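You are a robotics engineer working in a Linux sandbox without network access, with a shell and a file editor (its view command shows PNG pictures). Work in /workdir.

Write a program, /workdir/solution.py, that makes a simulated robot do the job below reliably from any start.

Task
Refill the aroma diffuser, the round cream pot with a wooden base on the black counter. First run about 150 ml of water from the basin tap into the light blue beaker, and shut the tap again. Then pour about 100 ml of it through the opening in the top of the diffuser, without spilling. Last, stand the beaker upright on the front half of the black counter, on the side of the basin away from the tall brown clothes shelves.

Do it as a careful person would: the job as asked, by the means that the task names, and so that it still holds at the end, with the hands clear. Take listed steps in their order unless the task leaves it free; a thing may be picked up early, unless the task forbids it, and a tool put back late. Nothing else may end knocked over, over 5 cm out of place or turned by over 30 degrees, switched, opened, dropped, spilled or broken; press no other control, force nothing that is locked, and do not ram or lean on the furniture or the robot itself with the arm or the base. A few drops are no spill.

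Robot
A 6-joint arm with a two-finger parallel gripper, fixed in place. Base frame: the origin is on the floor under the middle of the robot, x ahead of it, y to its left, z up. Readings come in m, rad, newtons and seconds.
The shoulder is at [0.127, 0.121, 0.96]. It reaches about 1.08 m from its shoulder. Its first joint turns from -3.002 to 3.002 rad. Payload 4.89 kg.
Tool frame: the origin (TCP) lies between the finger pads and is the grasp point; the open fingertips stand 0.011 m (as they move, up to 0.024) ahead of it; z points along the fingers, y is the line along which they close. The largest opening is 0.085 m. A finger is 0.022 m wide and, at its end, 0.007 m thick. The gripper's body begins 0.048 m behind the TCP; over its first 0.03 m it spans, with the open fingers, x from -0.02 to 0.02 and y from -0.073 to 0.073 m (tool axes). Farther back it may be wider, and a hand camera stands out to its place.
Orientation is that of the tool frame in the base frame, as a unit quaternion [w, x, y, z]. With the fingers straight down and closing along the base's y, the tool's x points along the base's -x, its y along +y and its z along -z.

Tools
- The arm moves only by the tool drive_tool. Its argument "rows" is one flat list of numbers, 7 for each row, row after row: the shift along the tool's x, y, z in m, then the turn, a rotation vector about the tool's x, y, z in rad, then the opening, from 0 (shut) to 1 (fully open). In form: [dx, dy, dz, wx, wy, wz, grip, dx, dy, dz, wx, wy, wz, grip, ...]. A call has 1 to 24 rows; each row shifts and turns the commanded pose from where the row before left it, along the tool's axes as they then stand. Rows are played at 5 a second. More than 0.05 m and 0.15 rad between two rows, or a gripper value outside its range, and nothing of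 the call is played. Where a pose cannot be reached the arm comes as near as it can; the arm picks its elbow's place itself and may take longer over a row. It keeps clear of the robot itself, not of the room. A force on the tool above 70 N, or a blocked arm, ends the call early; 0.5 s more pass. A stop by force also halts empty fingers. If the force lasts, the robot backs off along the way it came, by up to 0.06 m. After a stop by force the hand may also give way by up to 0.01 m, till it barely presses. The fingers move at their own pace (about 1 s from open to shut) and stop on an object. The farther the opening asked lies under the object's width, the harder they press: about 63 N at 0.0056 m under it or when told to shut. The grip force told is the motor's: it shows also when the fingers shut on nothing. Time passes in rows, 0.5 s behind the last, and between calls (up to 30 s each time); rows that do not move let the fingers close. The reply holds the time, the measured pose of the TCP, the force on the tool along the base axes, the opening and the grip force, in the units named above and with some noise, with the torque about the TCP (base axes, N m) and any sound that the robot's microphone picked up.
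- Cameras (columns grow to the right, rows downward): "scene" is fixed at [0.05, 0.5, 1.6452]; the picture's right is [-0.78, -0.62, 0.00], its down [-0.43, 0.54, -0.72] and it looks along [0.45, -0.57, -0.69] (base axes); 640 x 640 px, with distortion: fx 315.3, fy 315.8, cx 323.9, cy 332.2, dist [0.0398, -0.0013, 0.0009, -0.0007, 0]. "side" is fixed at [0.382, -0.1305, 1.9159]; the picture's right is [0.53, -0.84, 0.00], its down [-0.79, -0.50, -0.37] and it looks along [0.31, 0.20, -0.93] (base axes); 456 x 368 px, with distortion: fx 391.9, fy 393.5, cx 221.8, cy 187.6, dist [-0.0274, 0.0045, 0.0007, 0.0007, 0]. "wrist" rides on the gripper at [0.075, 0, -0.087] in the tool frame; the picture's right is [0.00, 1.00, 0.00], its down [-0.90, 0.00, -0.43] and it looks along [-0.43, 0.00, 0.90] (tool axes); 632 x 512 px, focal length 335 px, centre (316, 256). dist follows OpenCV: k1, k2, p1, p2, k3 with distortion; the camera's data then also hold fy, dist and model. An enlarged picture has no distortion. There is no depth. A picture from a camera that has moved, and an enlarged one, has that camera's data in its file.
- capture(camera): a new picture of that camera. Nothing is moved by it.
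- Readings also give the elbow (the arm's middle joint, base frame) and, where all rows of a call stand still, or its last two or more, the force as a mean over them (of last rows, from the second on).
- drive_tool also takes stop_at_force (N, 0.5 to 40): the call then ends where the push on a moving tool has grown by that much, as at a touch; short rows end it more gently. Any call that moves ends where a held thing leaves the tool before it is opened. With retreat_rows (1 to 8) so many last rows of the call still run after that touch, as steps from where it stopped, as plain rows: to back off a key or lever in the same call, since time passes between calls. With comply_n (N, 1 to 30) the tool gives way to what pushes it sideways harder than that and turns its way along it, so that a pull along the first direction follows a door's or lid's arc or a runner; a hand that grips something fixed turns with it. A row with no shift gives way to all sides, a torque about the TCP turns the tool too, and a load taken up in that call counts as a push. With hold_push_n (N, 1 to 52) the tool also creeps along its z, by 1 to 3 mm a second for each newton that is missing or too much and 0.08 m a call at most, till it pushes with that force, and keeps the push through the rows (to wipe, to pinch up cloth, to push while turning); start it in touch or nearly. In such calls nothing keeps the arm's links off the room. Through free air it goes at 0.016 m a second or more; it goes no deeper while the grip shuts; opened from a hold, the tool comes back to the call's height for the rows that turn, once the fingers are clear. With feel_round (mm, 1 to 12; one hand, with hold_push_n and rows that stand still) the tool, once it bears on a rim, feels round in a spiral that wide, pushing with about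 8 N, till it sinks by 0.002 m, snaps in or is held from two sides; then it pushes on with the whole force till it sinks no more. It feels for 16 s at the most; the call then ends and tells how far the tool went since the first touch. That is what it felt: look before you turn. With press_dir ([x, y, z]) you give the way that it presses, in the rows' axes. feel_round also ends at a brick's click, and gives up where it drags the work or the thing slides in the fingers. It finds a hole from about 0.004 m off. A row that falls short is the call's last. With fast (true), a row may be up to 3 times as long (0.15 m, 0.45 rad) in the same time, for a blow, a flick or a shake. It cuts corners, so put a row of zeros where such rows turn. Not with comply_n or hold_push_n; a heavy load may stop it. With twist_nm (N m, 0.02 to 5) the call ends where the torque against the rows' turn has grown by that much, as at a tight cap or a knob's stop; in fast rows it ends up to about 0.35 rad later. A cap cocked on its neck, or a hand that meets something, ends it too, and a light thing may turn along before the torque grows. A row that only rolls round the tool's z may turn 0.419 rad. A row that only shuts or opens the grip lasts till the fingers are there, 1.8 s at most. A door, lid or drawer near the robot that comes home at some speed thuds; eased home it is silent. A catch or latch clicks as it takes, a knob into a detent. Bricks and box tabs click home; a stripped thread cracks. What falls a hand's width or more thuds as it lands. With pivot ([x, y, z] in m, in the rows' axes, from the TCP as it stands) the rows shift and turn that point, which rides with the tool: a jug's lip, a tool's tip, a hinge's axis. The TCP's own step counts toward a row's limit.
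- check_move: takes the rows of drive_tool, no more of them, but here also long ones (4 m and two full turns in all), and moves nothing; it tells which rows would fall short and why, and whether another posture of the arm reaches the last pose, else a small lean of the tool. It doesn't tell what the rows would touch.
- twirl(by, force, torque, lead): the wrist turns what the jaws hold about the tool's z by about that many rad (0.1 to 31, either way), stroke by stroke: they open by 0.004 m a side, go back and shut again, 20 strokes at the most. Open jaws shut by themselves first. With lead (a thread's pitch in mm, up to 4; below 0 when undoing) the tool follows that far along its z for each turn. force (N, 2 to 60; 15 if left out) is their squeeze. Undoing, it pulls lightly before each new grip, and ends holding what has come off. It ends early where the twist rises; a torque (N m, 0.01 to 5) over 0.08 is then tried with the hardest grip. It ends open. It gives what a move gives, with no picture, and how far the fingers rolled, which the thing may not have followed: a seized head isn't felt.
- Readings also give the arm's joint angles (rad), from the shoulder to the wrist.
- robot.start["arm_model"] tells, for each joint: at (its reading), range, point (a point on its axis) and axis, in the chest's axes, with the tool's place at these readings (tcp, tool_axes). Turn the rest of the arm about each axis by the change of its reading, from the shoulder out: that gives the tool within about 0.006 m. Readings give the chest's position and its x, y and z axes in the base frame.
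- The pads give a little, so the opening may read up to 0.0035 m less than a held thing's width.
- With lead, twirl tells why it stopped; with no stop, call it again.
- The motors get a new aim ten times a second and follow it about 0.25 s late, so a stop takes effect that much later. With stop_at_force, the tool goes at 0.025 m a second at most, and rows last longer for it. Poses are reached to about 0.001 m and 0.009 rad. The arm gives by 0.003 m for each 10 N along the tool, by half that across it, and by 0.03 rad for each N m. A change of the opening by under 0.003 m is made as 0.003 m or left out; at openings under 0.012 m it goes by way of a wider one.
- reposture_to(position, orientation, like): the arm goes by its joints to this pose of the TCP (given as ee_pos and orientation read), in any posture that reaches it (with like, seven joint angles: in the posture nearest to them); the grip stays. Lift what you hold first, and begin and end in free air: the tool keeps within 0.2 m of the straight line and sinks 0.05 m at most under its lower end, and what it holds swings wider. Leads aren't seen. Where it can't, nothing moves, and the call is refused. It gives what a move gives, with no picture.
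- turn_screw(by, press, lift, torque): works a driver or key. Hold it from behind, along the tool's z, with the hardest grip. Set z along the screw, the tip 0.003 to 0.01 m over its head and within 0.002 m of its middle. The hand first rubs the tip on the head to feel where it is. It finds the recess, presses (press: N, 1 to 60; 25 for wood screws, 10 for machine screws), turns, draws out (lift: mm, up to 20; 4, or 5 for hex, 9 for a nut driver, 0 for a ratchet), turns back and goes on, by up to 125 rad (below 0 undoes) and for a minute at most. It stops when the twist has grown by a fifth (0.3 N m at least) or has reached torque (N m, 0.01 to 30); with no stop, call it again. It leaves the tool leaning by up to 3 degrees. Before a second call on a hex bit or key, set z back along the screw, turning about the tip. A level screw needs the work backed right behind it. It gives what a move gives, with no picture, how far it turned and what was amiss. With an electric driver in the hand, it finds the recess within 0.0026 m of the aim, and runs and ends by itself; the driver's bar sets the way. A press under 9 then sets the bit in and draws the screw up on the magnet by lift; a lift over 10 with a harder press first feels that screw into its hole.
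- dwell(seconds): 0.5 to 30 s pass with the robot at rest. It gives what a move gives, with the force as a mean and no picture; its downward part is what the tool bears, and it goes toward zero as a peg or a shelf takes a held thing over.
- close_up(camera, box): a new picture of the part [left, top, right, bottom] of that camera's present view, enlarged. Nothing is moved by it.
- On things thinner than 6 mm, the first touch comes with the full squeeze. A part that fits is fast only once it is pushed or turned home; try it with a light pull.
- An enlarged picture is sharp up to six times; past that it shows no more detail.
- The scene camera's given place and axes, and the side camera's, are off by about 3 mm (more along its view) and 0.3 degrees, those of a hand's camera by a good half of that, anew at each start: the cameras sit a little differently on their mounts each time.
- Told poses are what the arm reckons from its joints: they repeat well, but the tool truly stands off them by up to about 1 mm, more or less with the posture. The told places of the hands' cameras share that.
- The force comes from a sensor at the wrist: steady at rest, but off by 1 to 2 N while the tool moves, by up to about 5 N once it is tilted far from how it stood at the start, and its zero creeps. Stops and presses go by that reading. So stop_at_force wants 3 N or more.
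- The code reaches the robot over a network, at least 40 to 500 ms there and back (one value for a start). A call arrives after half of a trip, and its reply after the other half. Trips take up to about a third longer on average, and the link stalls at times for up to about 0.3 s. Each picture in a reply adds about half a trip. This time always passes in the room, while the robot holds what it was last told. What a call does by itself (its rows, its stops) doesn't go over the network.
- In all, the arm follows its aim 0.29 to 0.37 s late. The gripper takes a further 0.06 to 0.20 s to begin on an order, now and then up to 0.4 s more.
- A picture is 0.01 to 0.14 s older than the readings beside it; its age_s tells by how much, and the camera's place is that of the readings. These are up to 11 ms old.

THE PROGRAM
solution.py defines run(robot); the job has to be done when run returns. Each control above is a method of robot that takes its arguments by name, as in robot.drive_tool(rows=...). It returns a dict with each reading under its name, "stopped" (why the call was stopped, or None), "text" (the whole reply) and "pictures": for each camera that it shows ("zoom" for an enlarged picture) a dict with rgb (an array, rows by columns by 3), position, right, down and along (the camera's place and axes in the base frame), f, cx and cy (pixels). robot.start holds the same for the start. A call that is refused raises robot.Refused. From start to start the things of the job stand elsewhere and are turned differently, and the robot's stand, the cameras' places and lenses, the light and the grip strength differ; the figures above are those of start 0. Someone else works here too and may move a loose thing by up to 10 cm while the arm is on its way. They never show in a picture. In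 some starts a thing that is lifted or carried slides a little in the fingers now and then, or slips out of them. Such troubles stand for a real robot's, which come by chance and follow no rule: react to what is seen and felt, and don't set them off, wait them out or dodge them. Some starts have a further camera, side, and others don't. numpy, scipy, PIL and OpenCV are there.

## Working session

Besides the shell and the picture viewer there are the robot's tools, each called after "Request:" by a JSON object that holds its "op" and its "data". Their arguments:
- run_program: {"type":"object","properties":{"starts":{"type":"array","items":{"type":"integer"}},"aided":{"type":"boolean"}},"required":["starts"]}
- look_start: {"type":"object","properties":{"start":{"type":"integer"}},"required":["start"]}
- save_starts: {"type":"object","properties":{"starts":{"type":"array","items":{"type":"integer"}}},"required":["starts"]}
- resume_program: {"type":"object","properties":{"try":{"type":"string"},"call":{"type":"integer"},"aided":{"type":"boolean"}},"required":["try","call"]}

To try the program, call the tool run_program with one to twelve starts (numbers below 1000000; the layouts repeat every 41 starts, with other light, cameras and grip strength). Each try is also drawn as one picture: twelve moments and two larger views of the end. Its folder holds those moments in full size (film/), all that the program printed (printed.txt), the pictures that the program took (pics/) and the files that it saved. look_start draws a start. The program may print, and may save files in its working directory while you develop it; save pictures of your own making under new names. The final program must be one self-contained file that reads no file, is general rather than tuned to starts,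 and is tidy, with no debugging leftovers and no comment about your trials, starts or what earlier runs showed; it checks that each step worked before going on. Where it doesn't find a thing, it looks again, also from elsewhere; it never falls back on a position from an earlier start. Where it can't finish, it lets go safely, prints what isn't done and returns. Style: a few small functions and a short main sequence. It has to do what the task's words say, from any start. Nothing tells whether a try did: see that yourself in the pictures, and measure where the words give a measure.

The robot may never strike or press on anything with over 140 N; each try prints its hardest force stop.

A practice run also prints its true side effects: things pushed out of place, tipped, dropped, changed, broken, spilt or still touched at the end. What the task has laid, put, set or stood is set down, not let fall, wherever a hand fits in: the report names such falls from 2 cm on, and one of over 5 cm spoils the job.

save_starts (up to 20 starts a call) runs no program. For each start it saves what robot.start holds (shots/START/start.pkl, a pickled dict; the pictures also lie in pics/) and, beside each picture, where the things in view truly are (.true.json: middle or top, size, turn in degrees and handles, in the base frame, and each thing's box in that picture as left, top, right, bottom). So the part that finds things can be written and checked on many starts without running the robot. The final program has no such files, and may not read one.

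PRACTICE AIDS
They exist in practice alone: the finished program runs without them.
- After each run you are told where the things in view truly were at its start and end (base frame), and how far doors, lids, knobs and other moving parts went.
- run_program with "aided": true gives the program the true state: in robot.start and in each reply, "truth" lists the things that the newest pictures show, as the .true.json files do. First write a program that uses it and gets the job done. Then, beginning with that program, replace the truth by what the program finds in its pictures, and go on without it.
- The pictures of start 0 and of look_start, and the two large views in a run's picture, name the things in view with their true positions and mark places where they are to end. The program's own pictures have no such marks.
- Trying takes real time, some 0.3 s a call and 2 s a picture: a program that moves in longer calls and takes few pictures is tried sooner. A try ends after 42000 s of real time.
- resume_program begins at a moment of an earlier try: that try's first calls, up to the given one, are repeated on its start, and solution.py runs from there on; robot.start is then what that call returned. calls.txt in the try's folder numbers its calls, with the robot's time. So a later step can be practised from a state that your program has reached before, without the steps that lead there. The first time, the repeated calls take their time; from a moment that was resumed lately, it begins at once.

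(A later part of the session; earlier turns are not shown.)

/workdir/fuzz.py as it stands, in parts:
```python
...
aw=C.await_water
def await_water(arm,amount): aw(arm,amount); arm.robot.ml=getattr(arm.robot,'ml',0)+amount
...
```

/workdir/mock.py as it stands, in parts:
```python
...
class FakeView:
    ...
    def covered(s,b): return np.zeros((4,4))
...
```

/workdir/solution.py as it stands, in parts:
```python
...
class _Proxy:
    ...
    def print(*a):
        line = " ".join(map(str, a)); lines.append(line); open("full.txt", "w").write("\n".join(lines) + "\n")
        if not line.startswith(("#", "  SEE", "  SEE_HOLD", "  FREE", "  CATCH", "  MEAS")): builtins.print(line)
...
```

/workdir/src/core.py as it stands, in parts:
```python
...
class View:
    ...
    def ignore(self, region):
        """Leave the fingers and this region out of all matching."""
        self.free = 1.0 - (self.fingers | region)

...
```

```bash
cd /workdir; diff src/core_018b.py src/core.py; cat mock.py | head -60; cat fuzz.py | head -60
```

```text
48c48
< TAP_ANGLE, TAP_FLOW = 5, 9.4
---
> TAP_ANGLE, TAP_FLOW = 5, 9.1                           # a gentle stream: the lever's lift and millilitres a second
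146c146,151
<         self.free = 1.0 - ((y > 0.115) & (abs(x) > 0.3) | (y > 0.66))
---
>         self.fingers, self.palm = (y > 0.115) & (abs(x) > 0.3), y > 0.66
>         self.ignore(self.palm)
> 
>     def ignore(self, region):
>         """Leave the fingers and this region out of all matching."""
>         self.free = 1.0 - (self.fingers | region)
159c164
<         return cv2.fillConvexPoly(np.zeros(self.free.shape), self.hull(body).round().astype(np.int32), 1)
---
>         return cv2.fillConvexPoly(np.zeros(self.free.shape), self.hull(body).round().astype(np.int32), 1) > 0
172a178
>         pixels[0] = np.minimum(pixels[0], len(self.free) - 1)
372c378
<     view.free *= view.covered(lathe([(0.031, BEAKER_HEIGHT)]) + foot)
---
>     view.ignore(view.palm | ~view.covered(lathe([(0.031, BEAKER_HEIGHT)]) + foot))
386,387c392,395
<     guesses = np.mgrid[-0.008:0.009:0.008, 0:1, -0.004:0.005:0.002, -0.024:0.025:0.006].reshape(4, -1).T
<     x = view.fit(lambda x: arm.held_body(*hold(x)), view.blue, guesses, 0.006, 0.53)
---
>     view.ignore(False)                                # the rim lies close to the palm
>     blue = np.minimum(view.blue, np.median(view.blue[view.covered(arm.held_body(*arm.held))]) - 0.4)
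>     guesses = np.mgrid[-4:5:4, -3:4:3, -6:7:2, -24:25:4].reshape(4, -1).T / 1000
>     x = view.fit(lambda x: arm.held_body(*hold(x)), blue, guesses, 0.004, 0.45)
525c533
<     """Bring the lever to this angle, and see that it is there."""
---
>     """Bring the lever to about this angle; tells where it is then seen."""
534c542
<             return
---
>             return now
539,541c547,550
< def await_water(arm, amount):
<     """Stay in the stream for this amount. The force sensor creeps, so the tap's rated flow counts too."""
<     entered, times, weights, left, flow = arm.reply["clock"], [], [], np.inf, TAP_FLOW
---
> def await_water(arm, amount, lift):
>     """Stay in the stream for this amount. The force sensor creeps, so the flow expected of the lever's lift counts too."""
>     flow = expected = TAP_FLOW * (1 + 0.12 * (lift - TAP_ANGLE))
>     entered, times, weights, left = arm.reply["clock"], [], [], np.inf
548c557
<             flow = weighed if abs(weighed - TAP_FLOW) > 3 else (weighed + 4 * TAP_FLOW) / 5
---
>             flow = weighed if abs(weighed - expected) > 3 else (weighed + 3 * expected) / 4
553c562
< def catch_water(arm, amount):
---
> def catch_water(arm, amount, lift):
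565c574
<         await_water(arm, amount)
---
>         await_water(arm, amount, lift)
602c611
<     view.free *= 1 - cv2.dilate(view.covered(arm.held_body(*arm.held)), np.ones((15, 15)))
---
>     view.ignore(view.palm | ndimage.maximum_filter(view.covered(arm.held_body(*arm.held)), 15))
666c675
<         set_tap(arm, TAP_ANGLE)
---
>         lift = set_tap(arm, TAP_ANGLE)
668c677
<         catch_water(arm, missing)
---
>         catch_water(arm, missing, lift)
"""Kinematic mock: tests the planning of src/core.py with stubbed vision."""
import sys,time,pickle,importlib,traceback; sys.path.insert(0,'src')
import numpy as np, core as C
from scipy.spatial.transform import Rotation as Rot
from wall import truth,offset
B0=np.array([0.778,-0.2233,0])
class Robot:
    Refused=KeyError
    def __init__(s,i,B,D,o):
        st=pickle.load(open(f'shots/{i}/start.pkl','rb')); s.p=np.array(st['ee_pos']); s.R=C.hand(0,90); s.w=0.085; s.t=0; s.B,s.D,s.o=B,D,o; s.held=None; s.start=s.rep(None); s.minc=9; s.q=None; s.jump=0
    def rep(s,stop): return dict(ee_pos=list(s.p),orientation=list(np.roll(Rot.from_matrix(s.R).as_quat(),1)),grip_width=s.w,clock=s.t,stopped=stop,ft_force=[0,0,0],**{'mean force':[0,0,-s.t*0.085]})
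    def drive_tool(s,rows,**k):
        stop=None; rows=np.reshape(rows,(-1,7)); assert len(rows)<=24
        for r in rows:
            assert np.linalg.norm(r[:3])<=0.05 and np.linalg.norm(r[3:6])<=0.15,r
            s.p=s.p+s.R@r[:3]; s.R=s.R@Rot.from_rotvec(r[3:6]).as_matrix(); s.t+=0.2
            q,_=C.posture(s.p,s.R)
            if s.q is not None: s.jump=max(s.jump,abs(q-s.q).max())
            s.q=q
            if not((q>C.JOINT_RANGE[0]-.05)&(q<C.JOINT_RANGE[1]+.05)).all(): print('   LIMIT',q.round(2),(s.p-s.o).round(3))
            if r[6]==0.7 and s.held is None: s.held=(s.B+s.o-s.p)@s.R
            if r[6]==1: s.held=None
            s.w={0:0.0137,0.7:0.0699}.get(r[6],r[6]*0.085)
            if s.held is not None:
                s.B=s.p+s.R@s.held-s.o
                if k.get('stop_at_force')==4 and s.B[2]<=0.9: stop='touch'; s.B[2]=0.9; break
        s.t+=0.75; return s.rep(stop)
    def dwell(s,seconds): s.t+=seconds+0.75; return s.rep(None)
class FakeView:
    bright='bright'; blue='blue'
    def __init__(s,arm): s.arm=arm; s.free=np.ones((4,4))
    cream=0; best=np.zeros(3)
    def locate(s,body,im,lo,hi,least,step=0,on_counter=True):
        r=s.arm.robot
        return (r.o-s.arm.origin+[0,0,.9]) if body is C.BASIN else r.B.copy() if body is C.BEAKER else r.D.copy()
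    def clutter(s,*a): return np.zeros((0,3))
    def covered(s,b): return np.zeros((4,4))
    def match(s,*a): return 1
C.Arm.look=lambda s:FakeView(s)
C.see_hold=lambda arm,v:True
C.time=type('T',(),{'sleep':lambda s:0})
mw=C.measure_water
def fake_measure(arm):
    FakeView.blue=0
    if arm.water is not None: return arm.water
    mw(arm); arm.n=getattr(arm,'n',0)+1; arm.water=[150,50,50,50,50][arm.n-1]; return arm.water
C.measure_water=fake_measure
def fake_lever(arm):
    arm.k=getattr(arm,'k',-1)+1; return [0,5,5,0][arm.k%4]
C.see_lever=fake_lever
LOG=[]
ch=C.choose
def choose(room,cost,*a):
    k=ch(room,cost,*a); LOG.append((round(float(np.ravel(room)[k])*1000),sys._getframe(1).f_code.co_name+'<'+sys._getframe(2).f_code.co_name)); return k
C.choose=choose
ARMS=[]; ini=C.Arm.__init__
def init(s,r): ini(s,r); ARMS.append(s)
C.Arm.__init__=init
def one(i,jitter=None):
    th=truth(i); o=offset(i)+B0
import mock as M, numpy as np, sys, io, contextlib, collections
C=M.C; rng=np.random.default_rng(int(sys.argv[1])); P=float(sys.argv[2])
loc=M.FakeView.locate
def locate(s,body,*a,**k):
    r=s.arm.robot
    if body is not C.BASIN and r.held is None and rng.random()<P/2:
        d=rng.uniform(-.04,.04,3)*[1,1,0]
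        if np.linalg.norm(r.B+d-r.D)>0.12 and -0.25<(r.B+d)[0]<0.1 and 0.3<(r.B+d)[1]<0.57: r.B=r.B+d
    return None if rng.random()<P else loc(s,body,*a,**k)
M.FakeView.locate=locate
C.see_hold=lambda arm,v: rng.random()>P/2
drive=M.Robot.drive_tool
def drive_tool(s,rows,**k):
    if rng.random()<P/20: raise KeyError('refused')
    rep=drive(s,rows,**k)
    if s.held is not None and rng.random()<P/4:
        s.held=None; s.B[2]=0.9; s.w=rep['grip_width']=0.059; rep['stopped']='left'
        if not (s.B[1]>0.3 and np.linalg.norm(s.B-s.D)>0.11): s.B=np.array([-0.2,0.33,0.9]) if np.linalg.norm(s.D[:2]-[-.2,.33])>0.13 else np.array([-.1,.53,.9])
    elif rng.random()<P/10: rep['stopped']='force'
    if rng.random()<P/2: rep['ft_force']=[0,0,9]
    if rows[-1]==0: s.lever=5 if s.p[2]>1.032 else 0
    return rep
M.Robot.drive_tool=drive_tool
def lever(arm):
    if rng.random()<P/2: raise C.Trouble('lever')
    return getattr(arm.robot,'lever',0)
C.see_lever=lever
aw=C.await_water
def await_water(arm,amount): aw(arm,amount); arm.robot.ml=getattr(arm.robot,'ml',0)+amount
C.await_water=await_water
def measure(arm):
    M.FakeView.blue=0
    if arm.water is not None: return arm.water
    M.mw(arm); arm.water=getattr(arm.robot,'ml',0); return arm.water
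C.measure_water=measure
pp=C.pour_poses
def pour_poses(arm,hold,h,s,t):
    if len(t)>12: arm.robot.ml=50
    return pp(arm,hold,h,s,t)
C.pour_poses=pour_poses
ends=collections.Counter()
for i in list(range(41))*2:
    f=io.StringIO()
    with contextlib.redirect_stdout(f): M.one(i)
    t=f.getvalue().strip().split('\n'); r=M.ARMS[-1].robot
    ends[(t[-2][:110],'held' if r.held is not None else '','tap' if getattr(r,'lever',0) else '')]+=1
for k,v in ends.most_common(): print(v,k)
```

```bash
cd /workdir; python3 - <<'E'
s=open('mock.py').read()
s=s.replace("    def covered(s,b): return np.zeros((4,4))\n","    palm=np.zeros((4,4),bool)\n    def ignore(s,r): assert np.asarray(r).dtype==bool\n    def covered(s,b): return np.zeros((4,4),bool)\n")
open('mock.py','w').write(s)
s=open('fuzz.py').read()
s=s.replace("def await_water(arm,amount): aw(arm,amount);","def await_water(arm,amount,lift): aw(arm,amount,lift);")
open('fuzz.py','w').write(s)
E
(OMP_NUM_THREADS=1 timeout 500 python3 mock.py > /tmp/mock.out 2>&1 &) ; OMP_NUM_THREADS=1 timeout 560 python3 fuzz.py 1 0.15 2>&1 | tail -20; tail -20 /tmp/mock.out; grep -c Done /tmp/mock.out
```

```text
68 ('Done: drew 150 ml, poured 100 ml and stood the beaker on the counter.', '', '')
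7 ('Stopped, as the step failed again and again. Not done: draw the water and shut the tap; pour into the diffuser', '', '')
2 ('Stopped, as the step failed again and again. Not done: pour into the diffuser; stand the beaker on the counter', '', '')
2 ("Stopped, as 'refused'. Not done: draw the water and shut the tap; pour into the diffuser; stand the beaker on ", '', '')
1 ('Stopped, as the hand or the tap could not be made safe. Not done: draw the water and shut the tap; pour into t', '', 'tap')
1 ('Stopped, as force. Not done: draw the water and shut the tap; pour into the diffuser; stand the beaker on the ', '', '')
1 ('Stopped, as the basin was not found. Not done: draw the water and shut the tap; pour into the diffuser; stand ', '', '')
Done: drew 150 ml, poured 100 ml and stood the beaker on the counter.
31 B [-0.19  0.31] D [-0.05  0.53] end [-0.15  0.43] pour 0 [(11, 'aim<pour_water'), (11, 'pouring_pitch<pour_water')] t 127 jump 0.29 cpu 0.9
Done: drew 150 ml, poured 100 ml and stood the beaker on the counter.
32 B [-0.13  0.38] D [-0.18  0.54] end [-0.14  0.43] pour 0 [(14, 'aim<pour_water'), (14, 'pouring_pitch<pour_water')] t 129 jump 0.23 cpu 0.8
Done: drew 150 ml, poured 100 ml and stood the beaker on the counter.
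33 B [-0.22  0.5 ] D [0.02 0.34] end [-0.15  0.43] pour 0 [(17, 'travel<aim'), (17, 'travel<put_down')] t 131 jump 0.29 cpu 0.8
Done: drew 150 ml, poured 100 ml and stood the beaker on the counter.
34 B [-0.25  0.49] D [-0.03  0.49] end [-0.15  0.43] pour 0 [(11, 'aim<pour_water'), (11, 'pouring_pitch<pour_water')] t 130 jump 0.29 cpu 0.8
Done: drew 150 ml, poured 100 ml and stood the beaker on the counter.
35 B [-0.19  0.51] D [-0.02  0.47] end [-0.15  0.43] pour 0 [(17, 'travel<aim'), (17, 'travel<put_down')] t 133 jump 0.29 cpu 1.0
Done: drew 150 ml, poured 100 ml and stood the beaker on the counter.
36 B [-0.22  0.57] D [0.01 0.44] end [-0.15  0.42] pour 0 [(8, 'travel<catch_water'), (17, 'travel<aim')] t 131 jump 0.3 cpu 0.8
Done: drew 150 ml, poured 100 ml and stood the beaker on the counter.
37 B [-0.14  0.32] D [-0.06  0.46] end [-0.17  0.4 ] pour 0 [(17, 'travel<aim'), (17, 'travel<put_down')] t 128 jump 0.29 cpu 0.9
Done: drew 150 ml, poured 100 ml and stood the beaker on the counter.
38 B [-0.2   0.53] D [0.   0.33] end [-0.16  0.42] pour 0 [(17, 'travel<aim'), (17, 'travel<put_down')] t 129 jump 0.29 cpu 0.9
Done: drew 150 ml, poured 100 ml and stood the beaker on the counter.
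39 B [-0.23  0.36] D [-0.14  0.5 ] end [-0.2   0.38] pour 0 [(17, 'travel<aim'), (17, 'travel<put_down')] t 128 jump 0.28 cpu 1.4
Done: drew 150 ml, poured 100 ml and stood the beaker on the counter.
40 B [-0.15  0.4 ] D [-0.02  0.45] end [-0.15  0.43] pour 0 [(17, 'travel<aim'), (17, 'travel<put_down')] t 130 jump 0.3 cpu 1.4
41
```

```bash
cd /workdir; cp src/core.py solution.py; python3 -m pyflakes solution.py 2>&1 | head; python3 -c "
import solution, numpy as np
from scipy import ndimage
print(ndimage.maximum_filter(np.eye(4)>0,3).dtype)"; awk 'length>125' solution.py
```

```text
python3.13: No module named pyflakes
bool
```

Request:
{"op": "run_program", "data": {"starts": [123,124,125,126,127,128,129,130,131,132,133,134]}}

```text
start 123: the program ran to its end; ended at 194 s after 118 calls; force stops 0; side effects: none; picture: runs/019_start123/film.png
truly, at the start (base frame, m): water beaker middle [0.632, 0.334, 0.955], turned 6.0 degrees; aroma diffuser middle [0.785, 0.111, 0.96], turned -13.0 degrees; black basin top top [0.66, 0.21, 0.9], turned -90.0 degrees; crumpled t-shirt middle [0.245, -0.539, 1.465], turned 180.0 degrees; crumpled trousers middle [0.272, -0.538, 1.09], turned 180.0 degrees; patterned t-shirt middle [0.284, -0.551, 1.17], turned 180.0 degrees
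truly, at the end (base frame, m): water beaker middle [0.603, 0.24, 0.955], turned -51.0 degrees; aroma diffuser middle [0.785, 0.111, 0.96], turned -13.0 degrees; black basin top top [0.66, 0.21, 0.9], turned -90.0 degrees; aftershave bottle middle [0.88, 0.076, 1.454], turned -110.0 degrees; travel shampoo bottle middle [0.9, 0.113, 1.431], turned -90.0 degrees; toothpaste tube middle [0.92, 0.15, 1.462], turned -80.0 degrees; micellar water bottle middle [0.89, -0.004, 1.514], turned -115.0 degrees; plaster box middle [0.868, -0.076, 1.457], turned -112.0 degrees; shower hose middle [0.748, 0.526, 1.217]; tissue packet middle [0.853, -0.163, 1.397], turned -89.0 degrees; aroma diffuser mist button middle [0.744, 0.058, 0.924], slid to -0.0 (shut 0.0, open 0.003); aroma diffuser cord middle [0.79, 0.25, 0.918]; mouthwash bottle middle [0.955, 0.055, 1.05], turned -115.0 degrees
truly, parts that move: basin tap lever turns from 0 (shut) to 26 (open) degrees: -0 at the start, -0 to 5.2 on the way, 0 at the end; aroma diffuser mist button slides from 0 (shut) to 3 (open) mm: -0 at the start, -0 to -0 on the way, -0 at the end; bin flap turns from 0 (shut) to 80 (open) degrees: 74 at the start, 74 to 74 on the way, 74 at the end; second pink conditioner bottle cap turns from 0 (shut) to 150 (open) degrees: -0 at the start, -0 to -0 on the way, -0 at the end
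pour_water: the beaker has slid too far in the fingers
Done: drew 149 ml, poured 88 ml and stood the beaker on the counter.

start 124: the program ran to its end; ended at 187 s after 98 calls; force stops 0; side effects: none; picture: runs/019_start124/film.png
truly, at the start (base frame, m): water beaker middle [0.527, 0.347, 0.955], turned -121.0 degrees; aroma diffuser middle [0.679, 0.3, 0.96], turned -116.0 degrees; black basin top top [0.56, 0.21, 0.9], turned -90.0 degrees
truly, at the end (base frame, m): water beaker middle [0.462, 0.179, 0.955], turned 154.0 degrees; aroma diffuser middle [0.679, 0.3, 0.96], turned -116.0 degrees; black basin top top [0.56, 0.21, 0.9], turned -90.0 degrees; aftershave bottle middle [0.78, 0.076, 1.454], turned -110.0 degrees; travel shampoo bottle middle [0.8, 0.113, 1.431], turned -90.0 degrees; toothpaste tube middle [0.82, 0.15, 1.462], turned -80.0 degrees; micellar water bottle middle [0.79, -0.004, 1.514], turned -115.0 degrees; plaster box middle [0.768, -0.076, 1.457], turned -112.0 degrees; tissue packet middle [0.753, -0.163, 1.397], turned -89.0 degrees; aroma diffuser mist button middle [0.636, 0.352, 0.924], slid to -0.0 (shut 0.0, open 0.003); mouthwash bottle middle [0.855, 0.055, 1.05], turned -115.0 degrees
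truly, parts that move: basin tap lever turns from 0 (shut) to 26 (open) degrees: -0 at the start, -0 to 5.1 on the way, 0 at the end; aroma diffuser mist button slides from 0 (shut) to 3 (open) mm: -0 at the start, -0 to -0 on the way, -0 at the end; bin flap turns from 0 (shut) to 80 (open) degrees: 74 at the start, 74 to 74 on the way, 74 at the end; second pink conditioner bottle cap turns from 0 (shut) to 150 (open) degrees: -0 at the start, -0 to -0 on the way, -0 at the end
Done: drew 151 ml, poured 99 ml and stood the beaker on the counter.

start 125: the program ran to its end; ended at 167 s after 100 calls; force stops 0; side effects: none; picture: runs/019_start125/film.png
truly, at the start (base frame, m): water beaker middle [0.569, 0.224, 0.955], turned 56.0 degrees; aroma diffuser middle [0.75, 0.147, 0.96], turned 76.0 degrees; black basin top top [0.61, 0.21, 0.9], turned -90.0 degrees; aftershave bottle middle [0.83, 0.076, 1.454], turned -110.0 degrees; travel shampoo bottle middle [0.85, 0.113, 1.431], turned -90.0 degrees; plaster box middle [0.818, -0.076, 1.457], turned -112.0 degrees; aroma diffuser cord middle [0.713, 0.22, 0.915]; toothpaste tube middle [0.87, 0.15, 1.462], turned -80.0 degrees
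truly, at the end (base frame, m): water beaker middle [0.596, 0.243, 0.955], turned 52.0 degrees; aroma diffuser middle [0.75, 0.147, 0.96], turned 76.0 degrees; black basin top top [0.61, 0.21, 0.9], turned -90.0 degrees; aftershave bottle middle [0.83, 0.076, 1.454], turned -110.0 degrees; travel shampoo bottle middle [0.85, 0.113, 1.431], turned -90.0 degrees; toothpaste tube middle [0.87, 0.15, 1.462], turned -80.0 degrees; micellar water bottle middle [0.84, -0.004, 1.514], turned -115.0 degrees; plaster box middle [0.818, -0.076, 1.457], turned -112.0 degrees; shower hose middle [0.698, 0.526, 1.217]; tissue packet middle [0.803, -0.163, 1.397], turned -89.0 degrees; aroma diffuser cord middle [0.713, 0.22, 0.915]; shower lever middle [0.78, 0.556, 1.354], turned to -0.0 degrees (shut 0.0, open 28.0); mouthwash bottle middle [0.905, 0.055, 1.05], turned -115.0 degrees
truly, parts that move: basin tap lever turns from 0 (shut) to 26 (open) degrees: -0 at the start, -0 to 5.2 on the way, -0 at the end; shower lever turns from 0 (shut) to 28 (open) degrees: -0 at the start, -0 to -0 on the way, -0 at the end; aroma diffuser mist button slides from 0 (shut) to 3 (open) mm: -0 at the start, -0 to -0 on the way, -0 at the end; bin flap turns from 0 (shut) to 80 (open) degrees: 74 at the start, 74 to 74 on the way, 74 at the end; second pink conditioner bottle cap turns from 0 (shut) to 150 (open) degrees: -0 at the start, -0 to -0 on the way, -0 at the end
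Done: drew 152 ml, poured 94 ml and stood the beaker on the counter.

start 126: the program ran to its end; ended at 169 s after 95 calls; force stops 0; side effects: none; picture: runs/019_start126/film.png
truly, at the start (base frame, m): water beaker middle [0.49, 0.299, 0.955], turned -14.0 degrees; aroma diffuser middle [0.677, 0.184, 0.96], turned -148.0 degrees; black basin top top [0.61, 0.21, 0.9], turned -90.0 degrees; aroma diffuser mist button middle [0.668, 0.251, 0.924], slid to -0.0 (shut 0.0, open 0.003)
truly, at the end (base frame, m): water beaker middle [0.556, 0.141, 0.955], turned -33.0 degrees; aroma diffuser middle [0.677, 0.184, 0.96], turned -148.0 degrees; black basin top top [0.61, 0.21, 0.9], turned -90.0 degrees; aftershave bottle middle [0.83, 0.076, 1.454], turned -110.0 degrees; travel shampoo bottle middle [0.85, 0.113, 1.431], turned -90.0 degrees; hair wax pot middle [0.87, 0.26, 1.408], turned -90.0 degrees; toothpaste tube middle [0.87, 0.15, 1.462], turned -80.0 degrees; pot lid middle [0.87, 0.26, 1.428], turned -90.0 degrees; micellar water bottle middle [0.84, -0.004, 1.514], turned -115.0 degrees; plaster box middle [0.818, -0.076, 1.457], turned -112.0 degrees; aroma diffuser mist button middle [0.668, 0.251, 0.924], slid to -0.0 (shut 0.0, open 0.003); tissue packet middle [0.803, -0.163, 1.397], turned -89.0 degrees; mouthwash bottle middle [0.905, 0.055, 1.05], turned -115.0 degrees
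truly, parts that move: aroma diffuser mist button slides from 0 (shut) to 3 (open) mm: -0 at the start, -0 to -0 on the way, -0 at the end; basin tap lever turns from 0 (shut) to 26 (open) degrees: -0 at the start, -0 to 4.9 on the way, 0 at the end; bin flap turns from 0 (shut) to 80 (open) degrees: 74 at the start, 74 to 74 on the way, 74 at the end; second pink conditioner bottle cap turns from 0 (shut) to 150 (open) degrees: -0 at the start, -0 to -0 on the way, -0 at the end
Done: drew 143 ml, poured 97 ml and stood the beaker on the counter.

start 127: the program ran to its end; ended at 171 s after 101 calls; force stops 0; side effects: none; picture: runs/019_start127/film.png
truly, at the start (base frame, m): water beaker middle [0.541, 0.175, 0.955], turned -42.0 degrees; aroma diffuser middle [0.742, 0.09, 0.96], turned -143.0 degrees; black basin top top [0.61, 0.16, 0.9], turned -90.0 degrees
truly, at the end (base frame, m): water beaker middle [0.612, 0.191, 0.955], turned -77.0 degrees; aroma diffuser middle [0.742, 0.09, 0.96], turned -143.0 degrees; black basin top top [0.61, 0.16, 0.9], turned -90.0 degrees; aftershave bottle middle [0.83, 0.026, 1.454], turned -110.0 degrees; travel shampoo bottle middle [0.85, 0.063, 1.431], turned -90.0 degrees; hair wax pot middle [0.87, 0.21, 1.408], turned -90.0 degrees; toothpaste tube middle [0.87, 0.1, 1.462], turned -80.0 degrees; pot lid middle [0.87, 0.21, 1.428], turned -90.0 degrees; micellar water bottle middle [0.84, -0.054, 1.514], turned -115.0 degrees; plaster box middle [0.818, -0.126, 1.457], turned -112.0 degrees; shower hose middle [0.698, 0.476, 1.217]; tissue packet middle [0.803, -0.213, 1.397], turned -89.0 degrees; aroma diffuser mist button middle [0.727, 0.156, 0.924], slid to -0.0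 (shut 0.0, open 0.003); shower lever middle [0.78, 0.506, 1.354], turned to -0.0 degrees (shut 0.0, open 28.0); mouthwash bottle middle [0.905, 0.005, 1.05], turned -115.0 degrees
truly, parts that move: basin tap lever turns from 0 (shut) to 26 (open) degrees: -0 at the start, -0 to 5.2 on the way, 0 at the end; shower lever turns from 0 (shut) to 28 (open) degrees: -0 at the start, -0 to -0 on the way, -0 at the end; aroma diffuser mist button slides from 0 (shut) to 3 (open) mm: -0 at the start, -0 to -0 on the way, -0 at the end; bin flap turns from 0 (shut) to 80 (open) degrees: 74 at the start, 74 to 74 on the way, 74 at the end
Done: drew 161 ml, poured 93 ml and stood the beaker on the counter.

start 128: the program ran to its end; ended at 167 s after 96 calls; force stops 0; side effects: none; picture: runs/019_start128/film.png
truly, at the start (base frame, m): water beaker middle [0.482, 0.309, 0.955], turned -66.0 degrees; aroma diffuser middle [0.673, 0.228, 0.96], turned 170.0 degrees; black basin top top [0.61, 0.21, 0.9], turned -90.0 degrees; crumpled trousers middle [0.222, -0.538, 1.09], turned 180.0 degrees; patterned t-shirt middle [0.234, -0.551, 1.17], turned 180.0 degrees; crumpled t-shirt middle [0.195, -0.539, 1.465], turned 180.0 degrees
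truly, at the end (base frame, m): water beaker middle [0.554, 0.182, 0.955], turned -103.0 degrees; aroma diffuser middle [0.673, 0.228, 0.96], turned 170.0 degrees; black basin top top [0.61, 0.21, 0.9], turned -90.0 degrees; travel shampoo bottle middle [0.85, 0.113, 1.431], turned -90.0 degrees; aftershave bottle middle [0.83, 0.076, 1.454], turned -110.0 degrees; toothpaste tube middle [0.87, 0.15, 1.462], turned -80.0 degrees; micellar water bottle middle [0.84, -0.004, 1.514], turned -115.0 degrees; plaster box middle [0.818, -0.076, 1.457], turned -112.0 degrees; shower hose middle [0.698, 0.526, 1.217]; tissue packet middle [0.803, -0.163, 1.397], turned -89.0 degrees; aroma diffuser mist button middle [0.711, 0.284, 0.924], slid to -0.0 (shut 0.0, open 0.003); shower lever middle [0.78, 0.556, 1.354], turned to -0.0 degrees (shut 0.0, open 28.0); aroma diffuser cord middle [0.767, 0.164, 0.911]; mouthwash bottle middle [0.905, 0.055, 1.05], turned -115.0 degrees
truly, parts that move: basin tap lever turns from 0 (shut) to 26 (open) degrees: -0 at the start, -0 to 5.1 on the way, 0 at the end; aroma diffuser mist button slides from 0 (shut) to 3 (open) mm: -0 at the start, -0 to -0 on the way, -0 at the end; shower lever turns from 0 (shut) to 28 (open) degrees: -0 at the start, -0 to -0 on the way, -0 at the end; bin flap turns from 0 (shut) to 80 (open) degrees: 74 at the start, 74 to 74 on the way, 74 at the end; second pink conditioner bottle cap turns from 0 (shut) to 150 (open) degrees: -0 at the start, -0 to -0 on the way, -0 at the end
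Done: drew 157 ml, poured 99 ml and stood the beaker on the counter.

start 129: the program ran to its end; ended at 187 s after 96 calls; force stops 0; side effects: none; picture: runs/019_start129/film.png
truly, at the start (base frame, m): water beaker middle [0.566, 0.293, 0.955], turned 19.0 degrees; aroma diffuser middle [0.728, 0.187, 0.96], turned -2.0 degrees; black basin top top [0.61, 0.26, 0.9], turned -90.0 degrees; crumpled t-shirt middle [0.195, -0.489, 1.465], turned 180.0 degrees; patterned t-shirt middle [0.234, -0.501, 1.17], turned 180.0 degrees; crumpled trousers middle [0.222, -0.488, 1.09], turned 180.0 degrees; folded t-shirt middle [0.175, -0.536, 1.462], turned 180.0 degrees; crumpled hoodie middle [0.232, -0.583, 1.286], turned 180.0 degrees
truly, at the end (base frame, m): water beaker middle [0.611, 0.33, 0.955], turned 25.0 degrees; aroma diffuser middle [0.728, 0.187, 0.96], turned -2.0 degrees; black basin top top [0.61, 0.26, 0.9], turned -90.0 degrees; aftershave bottle middle [0.83, 0.126, 1.454], turned -110.0 degrees; travel shampoo bottle middle [0.85, 0.163, 1.431], turned -90.0 degrees; hair wax pot middle [0.87, 0.31, 1.408], turned -90.0 degrees; toothpaste tube middle [0.87, 0.2, 1.462], turned -80.0 degrees; pot lid middle [0.87, 0.31, 1.428], turned -90.0 degrees; micellar water bottle middle [0.84, 0.046, 1.514], turned -115.0 degrees; plaster box middle [0.818, -0.026, 1.457], turned -112.0 degrees; tissue packet middle [0.803, -0.113, 1.397], turned -89.0 degrees; aroma diffuser mist button middle [0.698, 0.127, 0.924], slid to -0.0 (shut 0.0, open 0.003); aroma diffuser cord middle [0.735, 0.315, 0.921]; shower lever middle [0.78, 0.606, 1.354], turned to -0.0 degrees (shut 0.0, open 28.0); mouthwash bottle middle [0.905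, 0.105, 1.05], turned -115.0 degrees
truly, parts that move: basin tap lever turns from 0 (shut) to 26 (open) degrees: -0 at the start, -0 to 5 on the way, 0 at the end; aroma diffuser mist button slides from 0 (shut) to 3 (open) mm: -0 at the start, -0 to -0 on the way, -0 at the end; shower lever turns from 0 (shut) to 28 (open) degrees: -0 at the start, -0 to -0 on the way, -0 at the end; bin flap turns from 0 (shut) to 80 (open) degrees: 74 at the start, 74 to 74 on the way, 74 at the end; second pink conditioner bottle cap turns from 0 (shut) to 150 (open) degrees: -0 at the start, -0 to -0 on the way, -0 at the end
Done: drew 151 ml, poured 101 ml and stood the beaker on the counter.

start 130: the program ran to its end; ended at 187 s after 100 calls; force stops 0; side effects: none; picture: runs/019_start130/film.png
truly, at the start (base frame, m): water beaker middle [0.515, 0.266, 0.955], turned -65.0 degrees; aroma diffuser middle [0.668, 0.151, 0.96], turned -3.0 degrees; black basin top top [0.56, 0.21, 0.9], turned -90.0 degrees
truly, at the end (base frame, m): water beaker middle [0.503, 0.18, 0.955], turned -125.0 degrees; aroma diffuser middle [0.668, 0.151, 0.96], turned -3.0 degrees; black basin top top [0.56, 0.21, 0.9], turned -90.0 degrees; aftershave bottle middle [0.78, 0.076, 1.454], turned -110.0 degrees; travel shampoo bottle middle [0.8, 0.113, 1.431], turned -90.0 degrees; toothpaste tube middle [0.82, 0.15, 1.462], turned -80.0 degrees; micellar water bottle middle [0.79, -0.004, 1.514], turned -115.0 degrees; plaster box middle [0.768, -0.076, 1.457], turned -112.0 degrees; tissue packet middle [0.753, -0.163, 1.397], turned -89.0 degrees; aroma diffuser mist button middle [0.637, 0.091, 0.924], slid to -0.0 (shut 0.0, open 0.003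); aroma diffuser cord middle [0.684, 0.275, 0.921]; mouthwash bottle middle [0.855, 0.055, 1.05], turned -115.0 degrees
truly, parts that move: basin tap lever turns from 0 (shut) to 26 (open) degrees: -0 at the start, -0 to 5 on the way, 0 at the end; aroma diffuser mist button slides from 0 (shut) to 3 (open) mm: -0 at the start, -0 to -0 on the way, -0 at the end; bin flap turns from 0 (shut) to 80 (open) degrees: 74 at the start, 74 to 74 on the way, 74 at the end; second pink conditioner bottle cap turns from 0 (shut) to 150 (open) degrees: -0 at the start, -0 to -0 on the way, -0 at the end
Done: drew 155 ml, poured 99 ml and stood the beaker on the counter.

start 131: the program ran to its end; ended at 232 s after 121 calls; force stops 0; side effects: none; picture: runs/019_start131/film.png
truly, at the start (base frame, m): water beaker middle [0.467, 0.268, 0.955], turned 2.0 degrees; aroma diffuser middle [0.688, 0.217, 0.96], turned -76.0 degrees; black basin top top [0.61, 0.21, 0.9], turned -90.0 degrees
truly, at the end (base frame, m): water beaker middle [0.553, 0.258, 0.955], turned 0.0 degrees; aroma diffuser middle [0.688, 0.217, 0.96], turned -76.0 degrees; black basin top top [0.61, 0.21, 0.9], turned -90.0 degrees; aftershave bottle middle [0.83, 0.076, 1.454], turned -110.0 degrees; travel shampoo bottle middle [0.85, 0.113, 1.431], turned -90.0 degrees; toothpaste tube middle [0.87, 0.15, 1.462], turned -80.0 degrees; hair wax pot middle [0.87, 0.26, 1.408], turned -90.0 degrees; pot lid middle [0.87, 0.26, 1.428], turned -90.0 degrees; micellar water bottle middle [0.84, -0.004, 1.514], turned -115.0 degrees; plaster box middle [0.818, -0.076, 1.457], turned -112.0 degrees; aroma diffuser mist button middle [0.622, 0.229, 0.924], slid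 to -0.0 (shut 0.0, open 0.003); shower hose middle [0.698, 0.526, 1.217]; tissue packet middle [0.803, -0.163, 1.397], turned -89.0 degrees; shower lever middle [0.78, 0.556, 1.354], turned to -0.0 degrees (shut 0.0, open 28.0); mouthwash bottle middle [0.905, 0.055, 1.05], turned -115.0 degrees
truly, parts that move: basin tap lever turns from 0 (shut) to 26 (open) degrees: -0 at the start, -0 to 5 on the way, -0 at the end; aroma diffuser mist button slides from 0 (shut) to 3 (open) mm: -0 at the start, -0 to -0 on the way, -0 at the end; shower lever turns from 0 (shut) to 28 (open) degrees: -0 at the start, -0 to -0 on the way, -0 at the end; bin flap turns from 0 (shut) to 80 (open) degrees: 74 at the start, 74 to 74 on the way, 74 at the end; second pink conditioner bottle cap turns from 0 (shut) to 150 (open) degrees: -0 at the start, -0 to -0 on the way, -0 at the end
pour_water: the beaker has slid too far in the fingers
Done: drew 142 ml, poured 93 ml and stood the beaker on the counter.

start 132: the program ran to its end; ended at 241 s after 136 calls; force stops 0; side effects: none; picture: runs/019_start132/film.png
truly, at the start (base frame, m): water beaker middle [0.434, 0.216, 0.955], turned 91.0 degrees; aroma diffuser middle [0.635, 0.059, 0.96], turned -46.0 degrees; black basin top top [0.56, 0.16, 0.9], turned -90.0 degrees; aroma diffuser mist button middle [0.572, 0.036, 0.924], slid to -0.0 (shut 0.0, open 0.003); aroma diffuser cord middle [0.693, 0.199, 0.914]
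truly, at the end (base frame, m): water beaker middle [0.524, 0.193, 0.955], turned 107.0 degrees; aroma diffuser middle [0.635, 0.059, 0.96], turned -46.0 degrees; black basin top top [0.56, 0.16, 0.9], turned -90.0 degrees; travel shampoo bottle middle [0.8, 0.063, 1.431], turned -90.0 degrees; aftershave bottle middle [0.78, 0.026, 1.454], turned -110.0 degrees; toothpaste tube middle [0.82, 0.1, 1.462], turned -80.0 degrees; micellar water bottle middle [0.79, -0.054, 1.514], turned -115.0 degrees; plaster box middle [0.768, -0.126, 1.457], turned -112.0 degrees; aroma diffuser mist button middle [0.572, 0.036, 0.924], slid to -0.0 (shut 0.0, open 0.003); tissue packet middle [0.753, -0.213, 1.397], turned -89.0 degrees; aroma diffuser cord middle [0.693, 0.199, 0.914]; mouthwash bottle middle [0.855, 0.005, 1.05], turned -115.0 degrees
truly, parts that move: aroma diffuser mist button slides from 0 (shut) to 3 (open) mm: -0 at the start, -0 to -0 on the way, -0 at the end; basin tap lever turns from 0 (shut) to 26 (open) degrees: -0 at the start, -0 to 5 on the way, 0 at the end; bin flap turns from 0 (shut) to 80 (open) degrees: 74 at the start, 74 to 74 on the way, 74 at the end; second pink conditioner bottle cap turns from 0 (shut) to 150 (open) degrees: -0 at the start, -0 to -0 on the way, -0 at the end
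pour_water: too little water was poured
Done: drew 151 ml, poured 97 ml and stood the beaker on the counter.

start 133: the program ran to its end; ended at 231 s after 136 calls; force stops 0; side effects: none; picture: runs/019_start133/film.png
truly, at the start (base frame, m): water beaker middle [0.613, 0.304, 0.955], turned 74.0 degrees; aroma diffuser middle [0.524, 0.12, 0.96], turned -81.0 degrees; black basin top top [0.61, 0.21, 0.9], turned -90.0 degrees; aroma diffuser mist button middle [0.459, 0.138, 0.924], slid to -0.0 (shut 0.0, open 0.003)
truly, at the end (base frame, m): water beaker middle [0.632, 0.299, 0.955], turned 142.0 degrees; aroma diffuser middle [0.524, 0.12, 0.96], turned -81.0 degrees; black basin top top [0.61, 0.21, 0.9], turned -90.0 degrees; aftershave bottle middle [0.83, 0.076, 1.454], turned -110.0 degrees; travel shampoo bottle middle [0.85, 0.113, 1.431], turned -90.0 degrees; toothpaste tube middle [0.87, 0.15, 1.462], turned -80.0 degrees; plaster box middle [0.818, -0.076, 1.457], turned -112.0 degrees; shower hose middle [0.698, 0.526, 1.217]; aroma diffuser mist button middle [0.459, 0.138, 0.924], slid to -0.0 (shut 0.0, open 0.003); tissue packet middle [0.803, -0.163, 1.397], turned -89.0 degrees; aroma diffuser cord middle [0.7, 0.22, 0.913]; shower lever middle [0.78, 0.556, 1.354], turned to -0.0 degrees (shut 0.0, open 28.0); mouthwash bottle middle [0.905, 0.055, 1.05], turned -115.0 degrees
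truly, parts that move: aroma diffuser mist button slides from 0 (shut) to 3 (open) mm: -0 at the start, -0 to -0 on the way, -0 at the end; basin tap lever turns from 0 (shut) to 26 (open) degrees: -0 at the start, -0 to 5.1 on the way, 0 at the end; shower lever turns from 0 (shut) to 28 (open) degrees: -0 at the start, -0 to -0 on the way, -0 at the end; bin flap turns from 0 (shut) to 80 (open) degrees: 74 at the start, 74 to 74 on the way, 74 at the end; second pink conditioner bottle cap turns from 0 (shut) to 150 (open) degrees: -0 at the start, -0 to -0 on the way, -0 at the end
pour_water: too little water was poured
Done: drew 149 ml, poured 97 ml and stood the beaker on the counter.

start 134: the program ran to its end; ended at 160 s after 96 calls; force stops 0; side effects: none; picture: runs/019_start134/film.png
truly, at the start (base frame, m): water beaker middle [0.751, 0.287, 0.955], turned 73.0 degrees; aroma diffuser middle [0.532, 0.361, 0.96], turned -97.0 degrees; black basin top top [0.61, 0.26, 0.9], turned -90.0 degrees
truly, at the end (base frame, m): water beaker middle [0.572, 0.234, 0.955], turned 125.0 degrees; aroma diffuser middle [0.532, 0.361, 0.96], turned -97.0 degrees; black basin top top [0.61, 0.26, 0.9], turned -90.0 degrees; aftershave bottle middle [0.83, 0.126, 1.454], turned -110.0 degrees; travel shampoo bottle middle [0.85, 0.163, 1.431], turned -90.0 degrees; hair wax pot middle [0.87, 0.31, 1.408], turned -90.0 degrees; toothpaste tube middle [0.87, 0.2, 1.462], turned -80.0 degrees; pot lid middle [0.87, 0.31, 1.428], turned -90.0 degrees; micellar water bottle middle [0.84, 0.046, 1.514], turned -115.0 degrees; plaster box middle [0.818, -0.026, 1.457], turned -112.0 degrees; tissue packet middle [0.803, -0.113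, 1.397], turned -89.0 degrees; aroma diffuser mist button middle [0.475, 0.396, 0.924], slid to -0.0 (shut 0.0, open 0.003); shower lever middle [0.78, 0.606, 1.354], turned to -0.0 degrees (shut 0.0, open 28.0); aroma diffuser cord middle [0.722, 0.364, 0.914]; mouthwash bottle middle [0.905, 0.105, 1.05], turned -115.0 degrees
truly, parts that move: basin tap lever turns from 0 (shut) to 26 (open) degrees: -0 at the start, -0 to 5.1 on the way, 0 at the end; aroma diffuser mist button slides from 0 (shut) to 3 (open) mm: -0 at the start, -0 to -0 on the way, -0 at the end; shower lever turns from 0 (shut) to 28 (open) degrees: -0 at the start, -0 to -0 on the way, -0 at the end; bin flap turns from 0 (shut) to 80 (open) degrees: 74 at the start, 74 to 74 on the way, 74 at the end; second pink conditioner bottle cap turns from 0 (shut) to 150 (open) degrees: -0 at the start, -0 to -0 on the way, -0 at the end
Done: drew 149 ml, poured 95 ml and stood the beaker on the counter.
```

```bash
cd /workdir; ls runs/019_start132 runs/019_start132/pics | head -70; sed -n 1,8p runs/019_start132/calls.txt | cut -c1-300; cat geo.py | head -30; cat mont.py
```

```text
runs/019_start132:
calls.txt
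film
film.png
pics
printed.txt
solution.py

runs/019_start132/pics:
000_scene.json
000_scene.png
000_side.json
000_side.png
000_wrist.json
000_wrist.png
002_wrist.json
002_wrist.png
005_wrist.json
005_wrist.png
007_wrist.json
007_wrist.png
011_wrist.json
011_wrist.png
020_wrist.json
020_wrist.png
024_wrist.json
024_wrist.png
026_wrist.json
026_wrist.png
029_wrist.json
029_wrist.png
032_wrist.json
032_wrist.png
035_wrist.json
035_wrist.png
037_wrist.json
037_wrist.png
052_wrist.json
052_wrist.png
056_wrist.json
056_wrist.png
062_wrist.json
062_wrist.png
066_wrist.json
066_wrist.png
075_wrist.json
075_wrist.png
079_wrist.json
079_wrist.png
081_wrist.json
081_wrist.png
084_wrist.json
084_wrist.png
086_wrist.json
086_wrist.png
089_wrist.json
089_wrist.png
092_wrist.json
092_wrist.png
095_wrist.json
095_wrist.png
097_wrist.json
097_wrist.png
100_wrist.json
100_wrist.png
102_wrist.json
102_wrist.png
105_wrist.json
105_wrist.png
107_wrist.json
1 2.5 s drive_tool
2 2.7 s capture
3 5.4 s drive_tool
4 5.5 s capture
5 9.2 s drive_tool
6 9.3 s capture
7 14.2 s drive_tool
8 15.3 s drive_tool
import json, numpy as np, cv2
def load(path):
    c=json.load(open(path.replace('.png','.json'))); c={k:(np.array(v) if isinstance(v,list) else v) for k,v in c.items()}
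    c['rgb']=cv2.imread(path)[...,::-1].copy(); return c
def KD(c): return np.array([[c['f'],0,c['cx']],[0,c.get('fy',c['f']),c['cy']],[0,0,1.]]), np.array(c.get('dist',np.zeros(5)),float)
def ray(c,uv):
    K,D=KD(c); n=cv2.undistortPoints(np.array(uv,float).reshape(-1,1,2),K,D).reshape(-1,2)
    d=n[:,:1]*c['right']+n[:,1:]*c['down']+c['along']; d/=np.linalg.norm(d,axis=1,keepdims=True)
    return d[0] if np.ndim(uv)==1 else d
def proj(c,P):
    Q=(np.atleast_2d(P)-c['position'])@np.array([c['right'],c['down'],c['along']]).T
    K,D=KD(c); uv=cv2.projectPoints(Q.astype(float),np.zeros(3),np.zeros(3),K,D)[0].reshape(-1,2)
    return uv[0] if np.ndim(P)==1 else uv
def plane(c,uv,z,ax=2):
    d=ray(c,uv); t=(z-c['position'][ax])/d[...,ax]; return c['position']+d*np.asarray(t)[...,None]
def tri(obs):
    A=np.zeros((3,3));b=np.zeros(3)
    for c,uv in obs:
        d=ray(c,uv);M=np.eye(3)-np.outer(d,d);A+=M;b+=M@c['position']
    P=np.linalg.solve(A,b); return P.round(4),[np.round(proj(c,P)-uv,1) for c,uv in obs]
def crop(path,box,k,out=None,grid=10):
    im=cv2.imread(path)[box[1]:box[3],box[0]:box[2]]
    im=cv2.resize(im,None,fx=k,fy=k,interpolation=cv2.INTER_CUBIC)
    for u in range(-(-box[0]//grid)*grid,box[2],grid):
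        x=int((u-box[0]+.5)*k); cv2.line(im,(x,0),(x,6),(0,255,0),1); cv2.putText(im,str(u),(x-10,18),0,0.35,(0,255,0),1)
    for v in range(-(-box[1]//grid)*grid,box[3],grid):
        y=int((v-box[1]+.5)*k); cv2.line(im,(0,y),(6,y),(0,255,0),1); cv2.putText(im,str(v),(8,y+4),0,0.35,(0,255,0),1)
    if out: cv2.imwrite(out,im)
    return im
import sys, cv2, numpy as np
def mont(files, out, cols=4, w=480, labels=None):
    ims=[]
    for k,f in enumerate(files):
        im=cv2.imread(f) if isinstance(f,str) else f
        h=int(im.shape[0]*w/im.shape[1]); im=cv2.resize(im,(w,h),interpolation=cv2.INTER_AREA if im.shape[1]>w else cv2.INTER_CUBIC)
        cv2.putText(im,str(labels[k]) if labels else (f[-30:] if isinstance(f,str) else str(k)),(4,16),0,0.5,(0,255,255),1)
        ims.append(im)
    H=max(i.shape[0] for i in ims)
    ims=[np.pad(i,((0,H-i.shape[0]),(0,0),(0,0))) for i in ims]
    while len(ims)%cols: ims.append(np.zeros_like(ims[0]))
    cv2.imwrite(out,np.vstack([np.hstack(ims[r:r+cols]) for r in range(0,len(ims),cols)]))
if __name__=='__main__':
    mont(sys.argv[4:],sys.argv[1],int(sys.argv[2]),int(sys.argv[3]))
```

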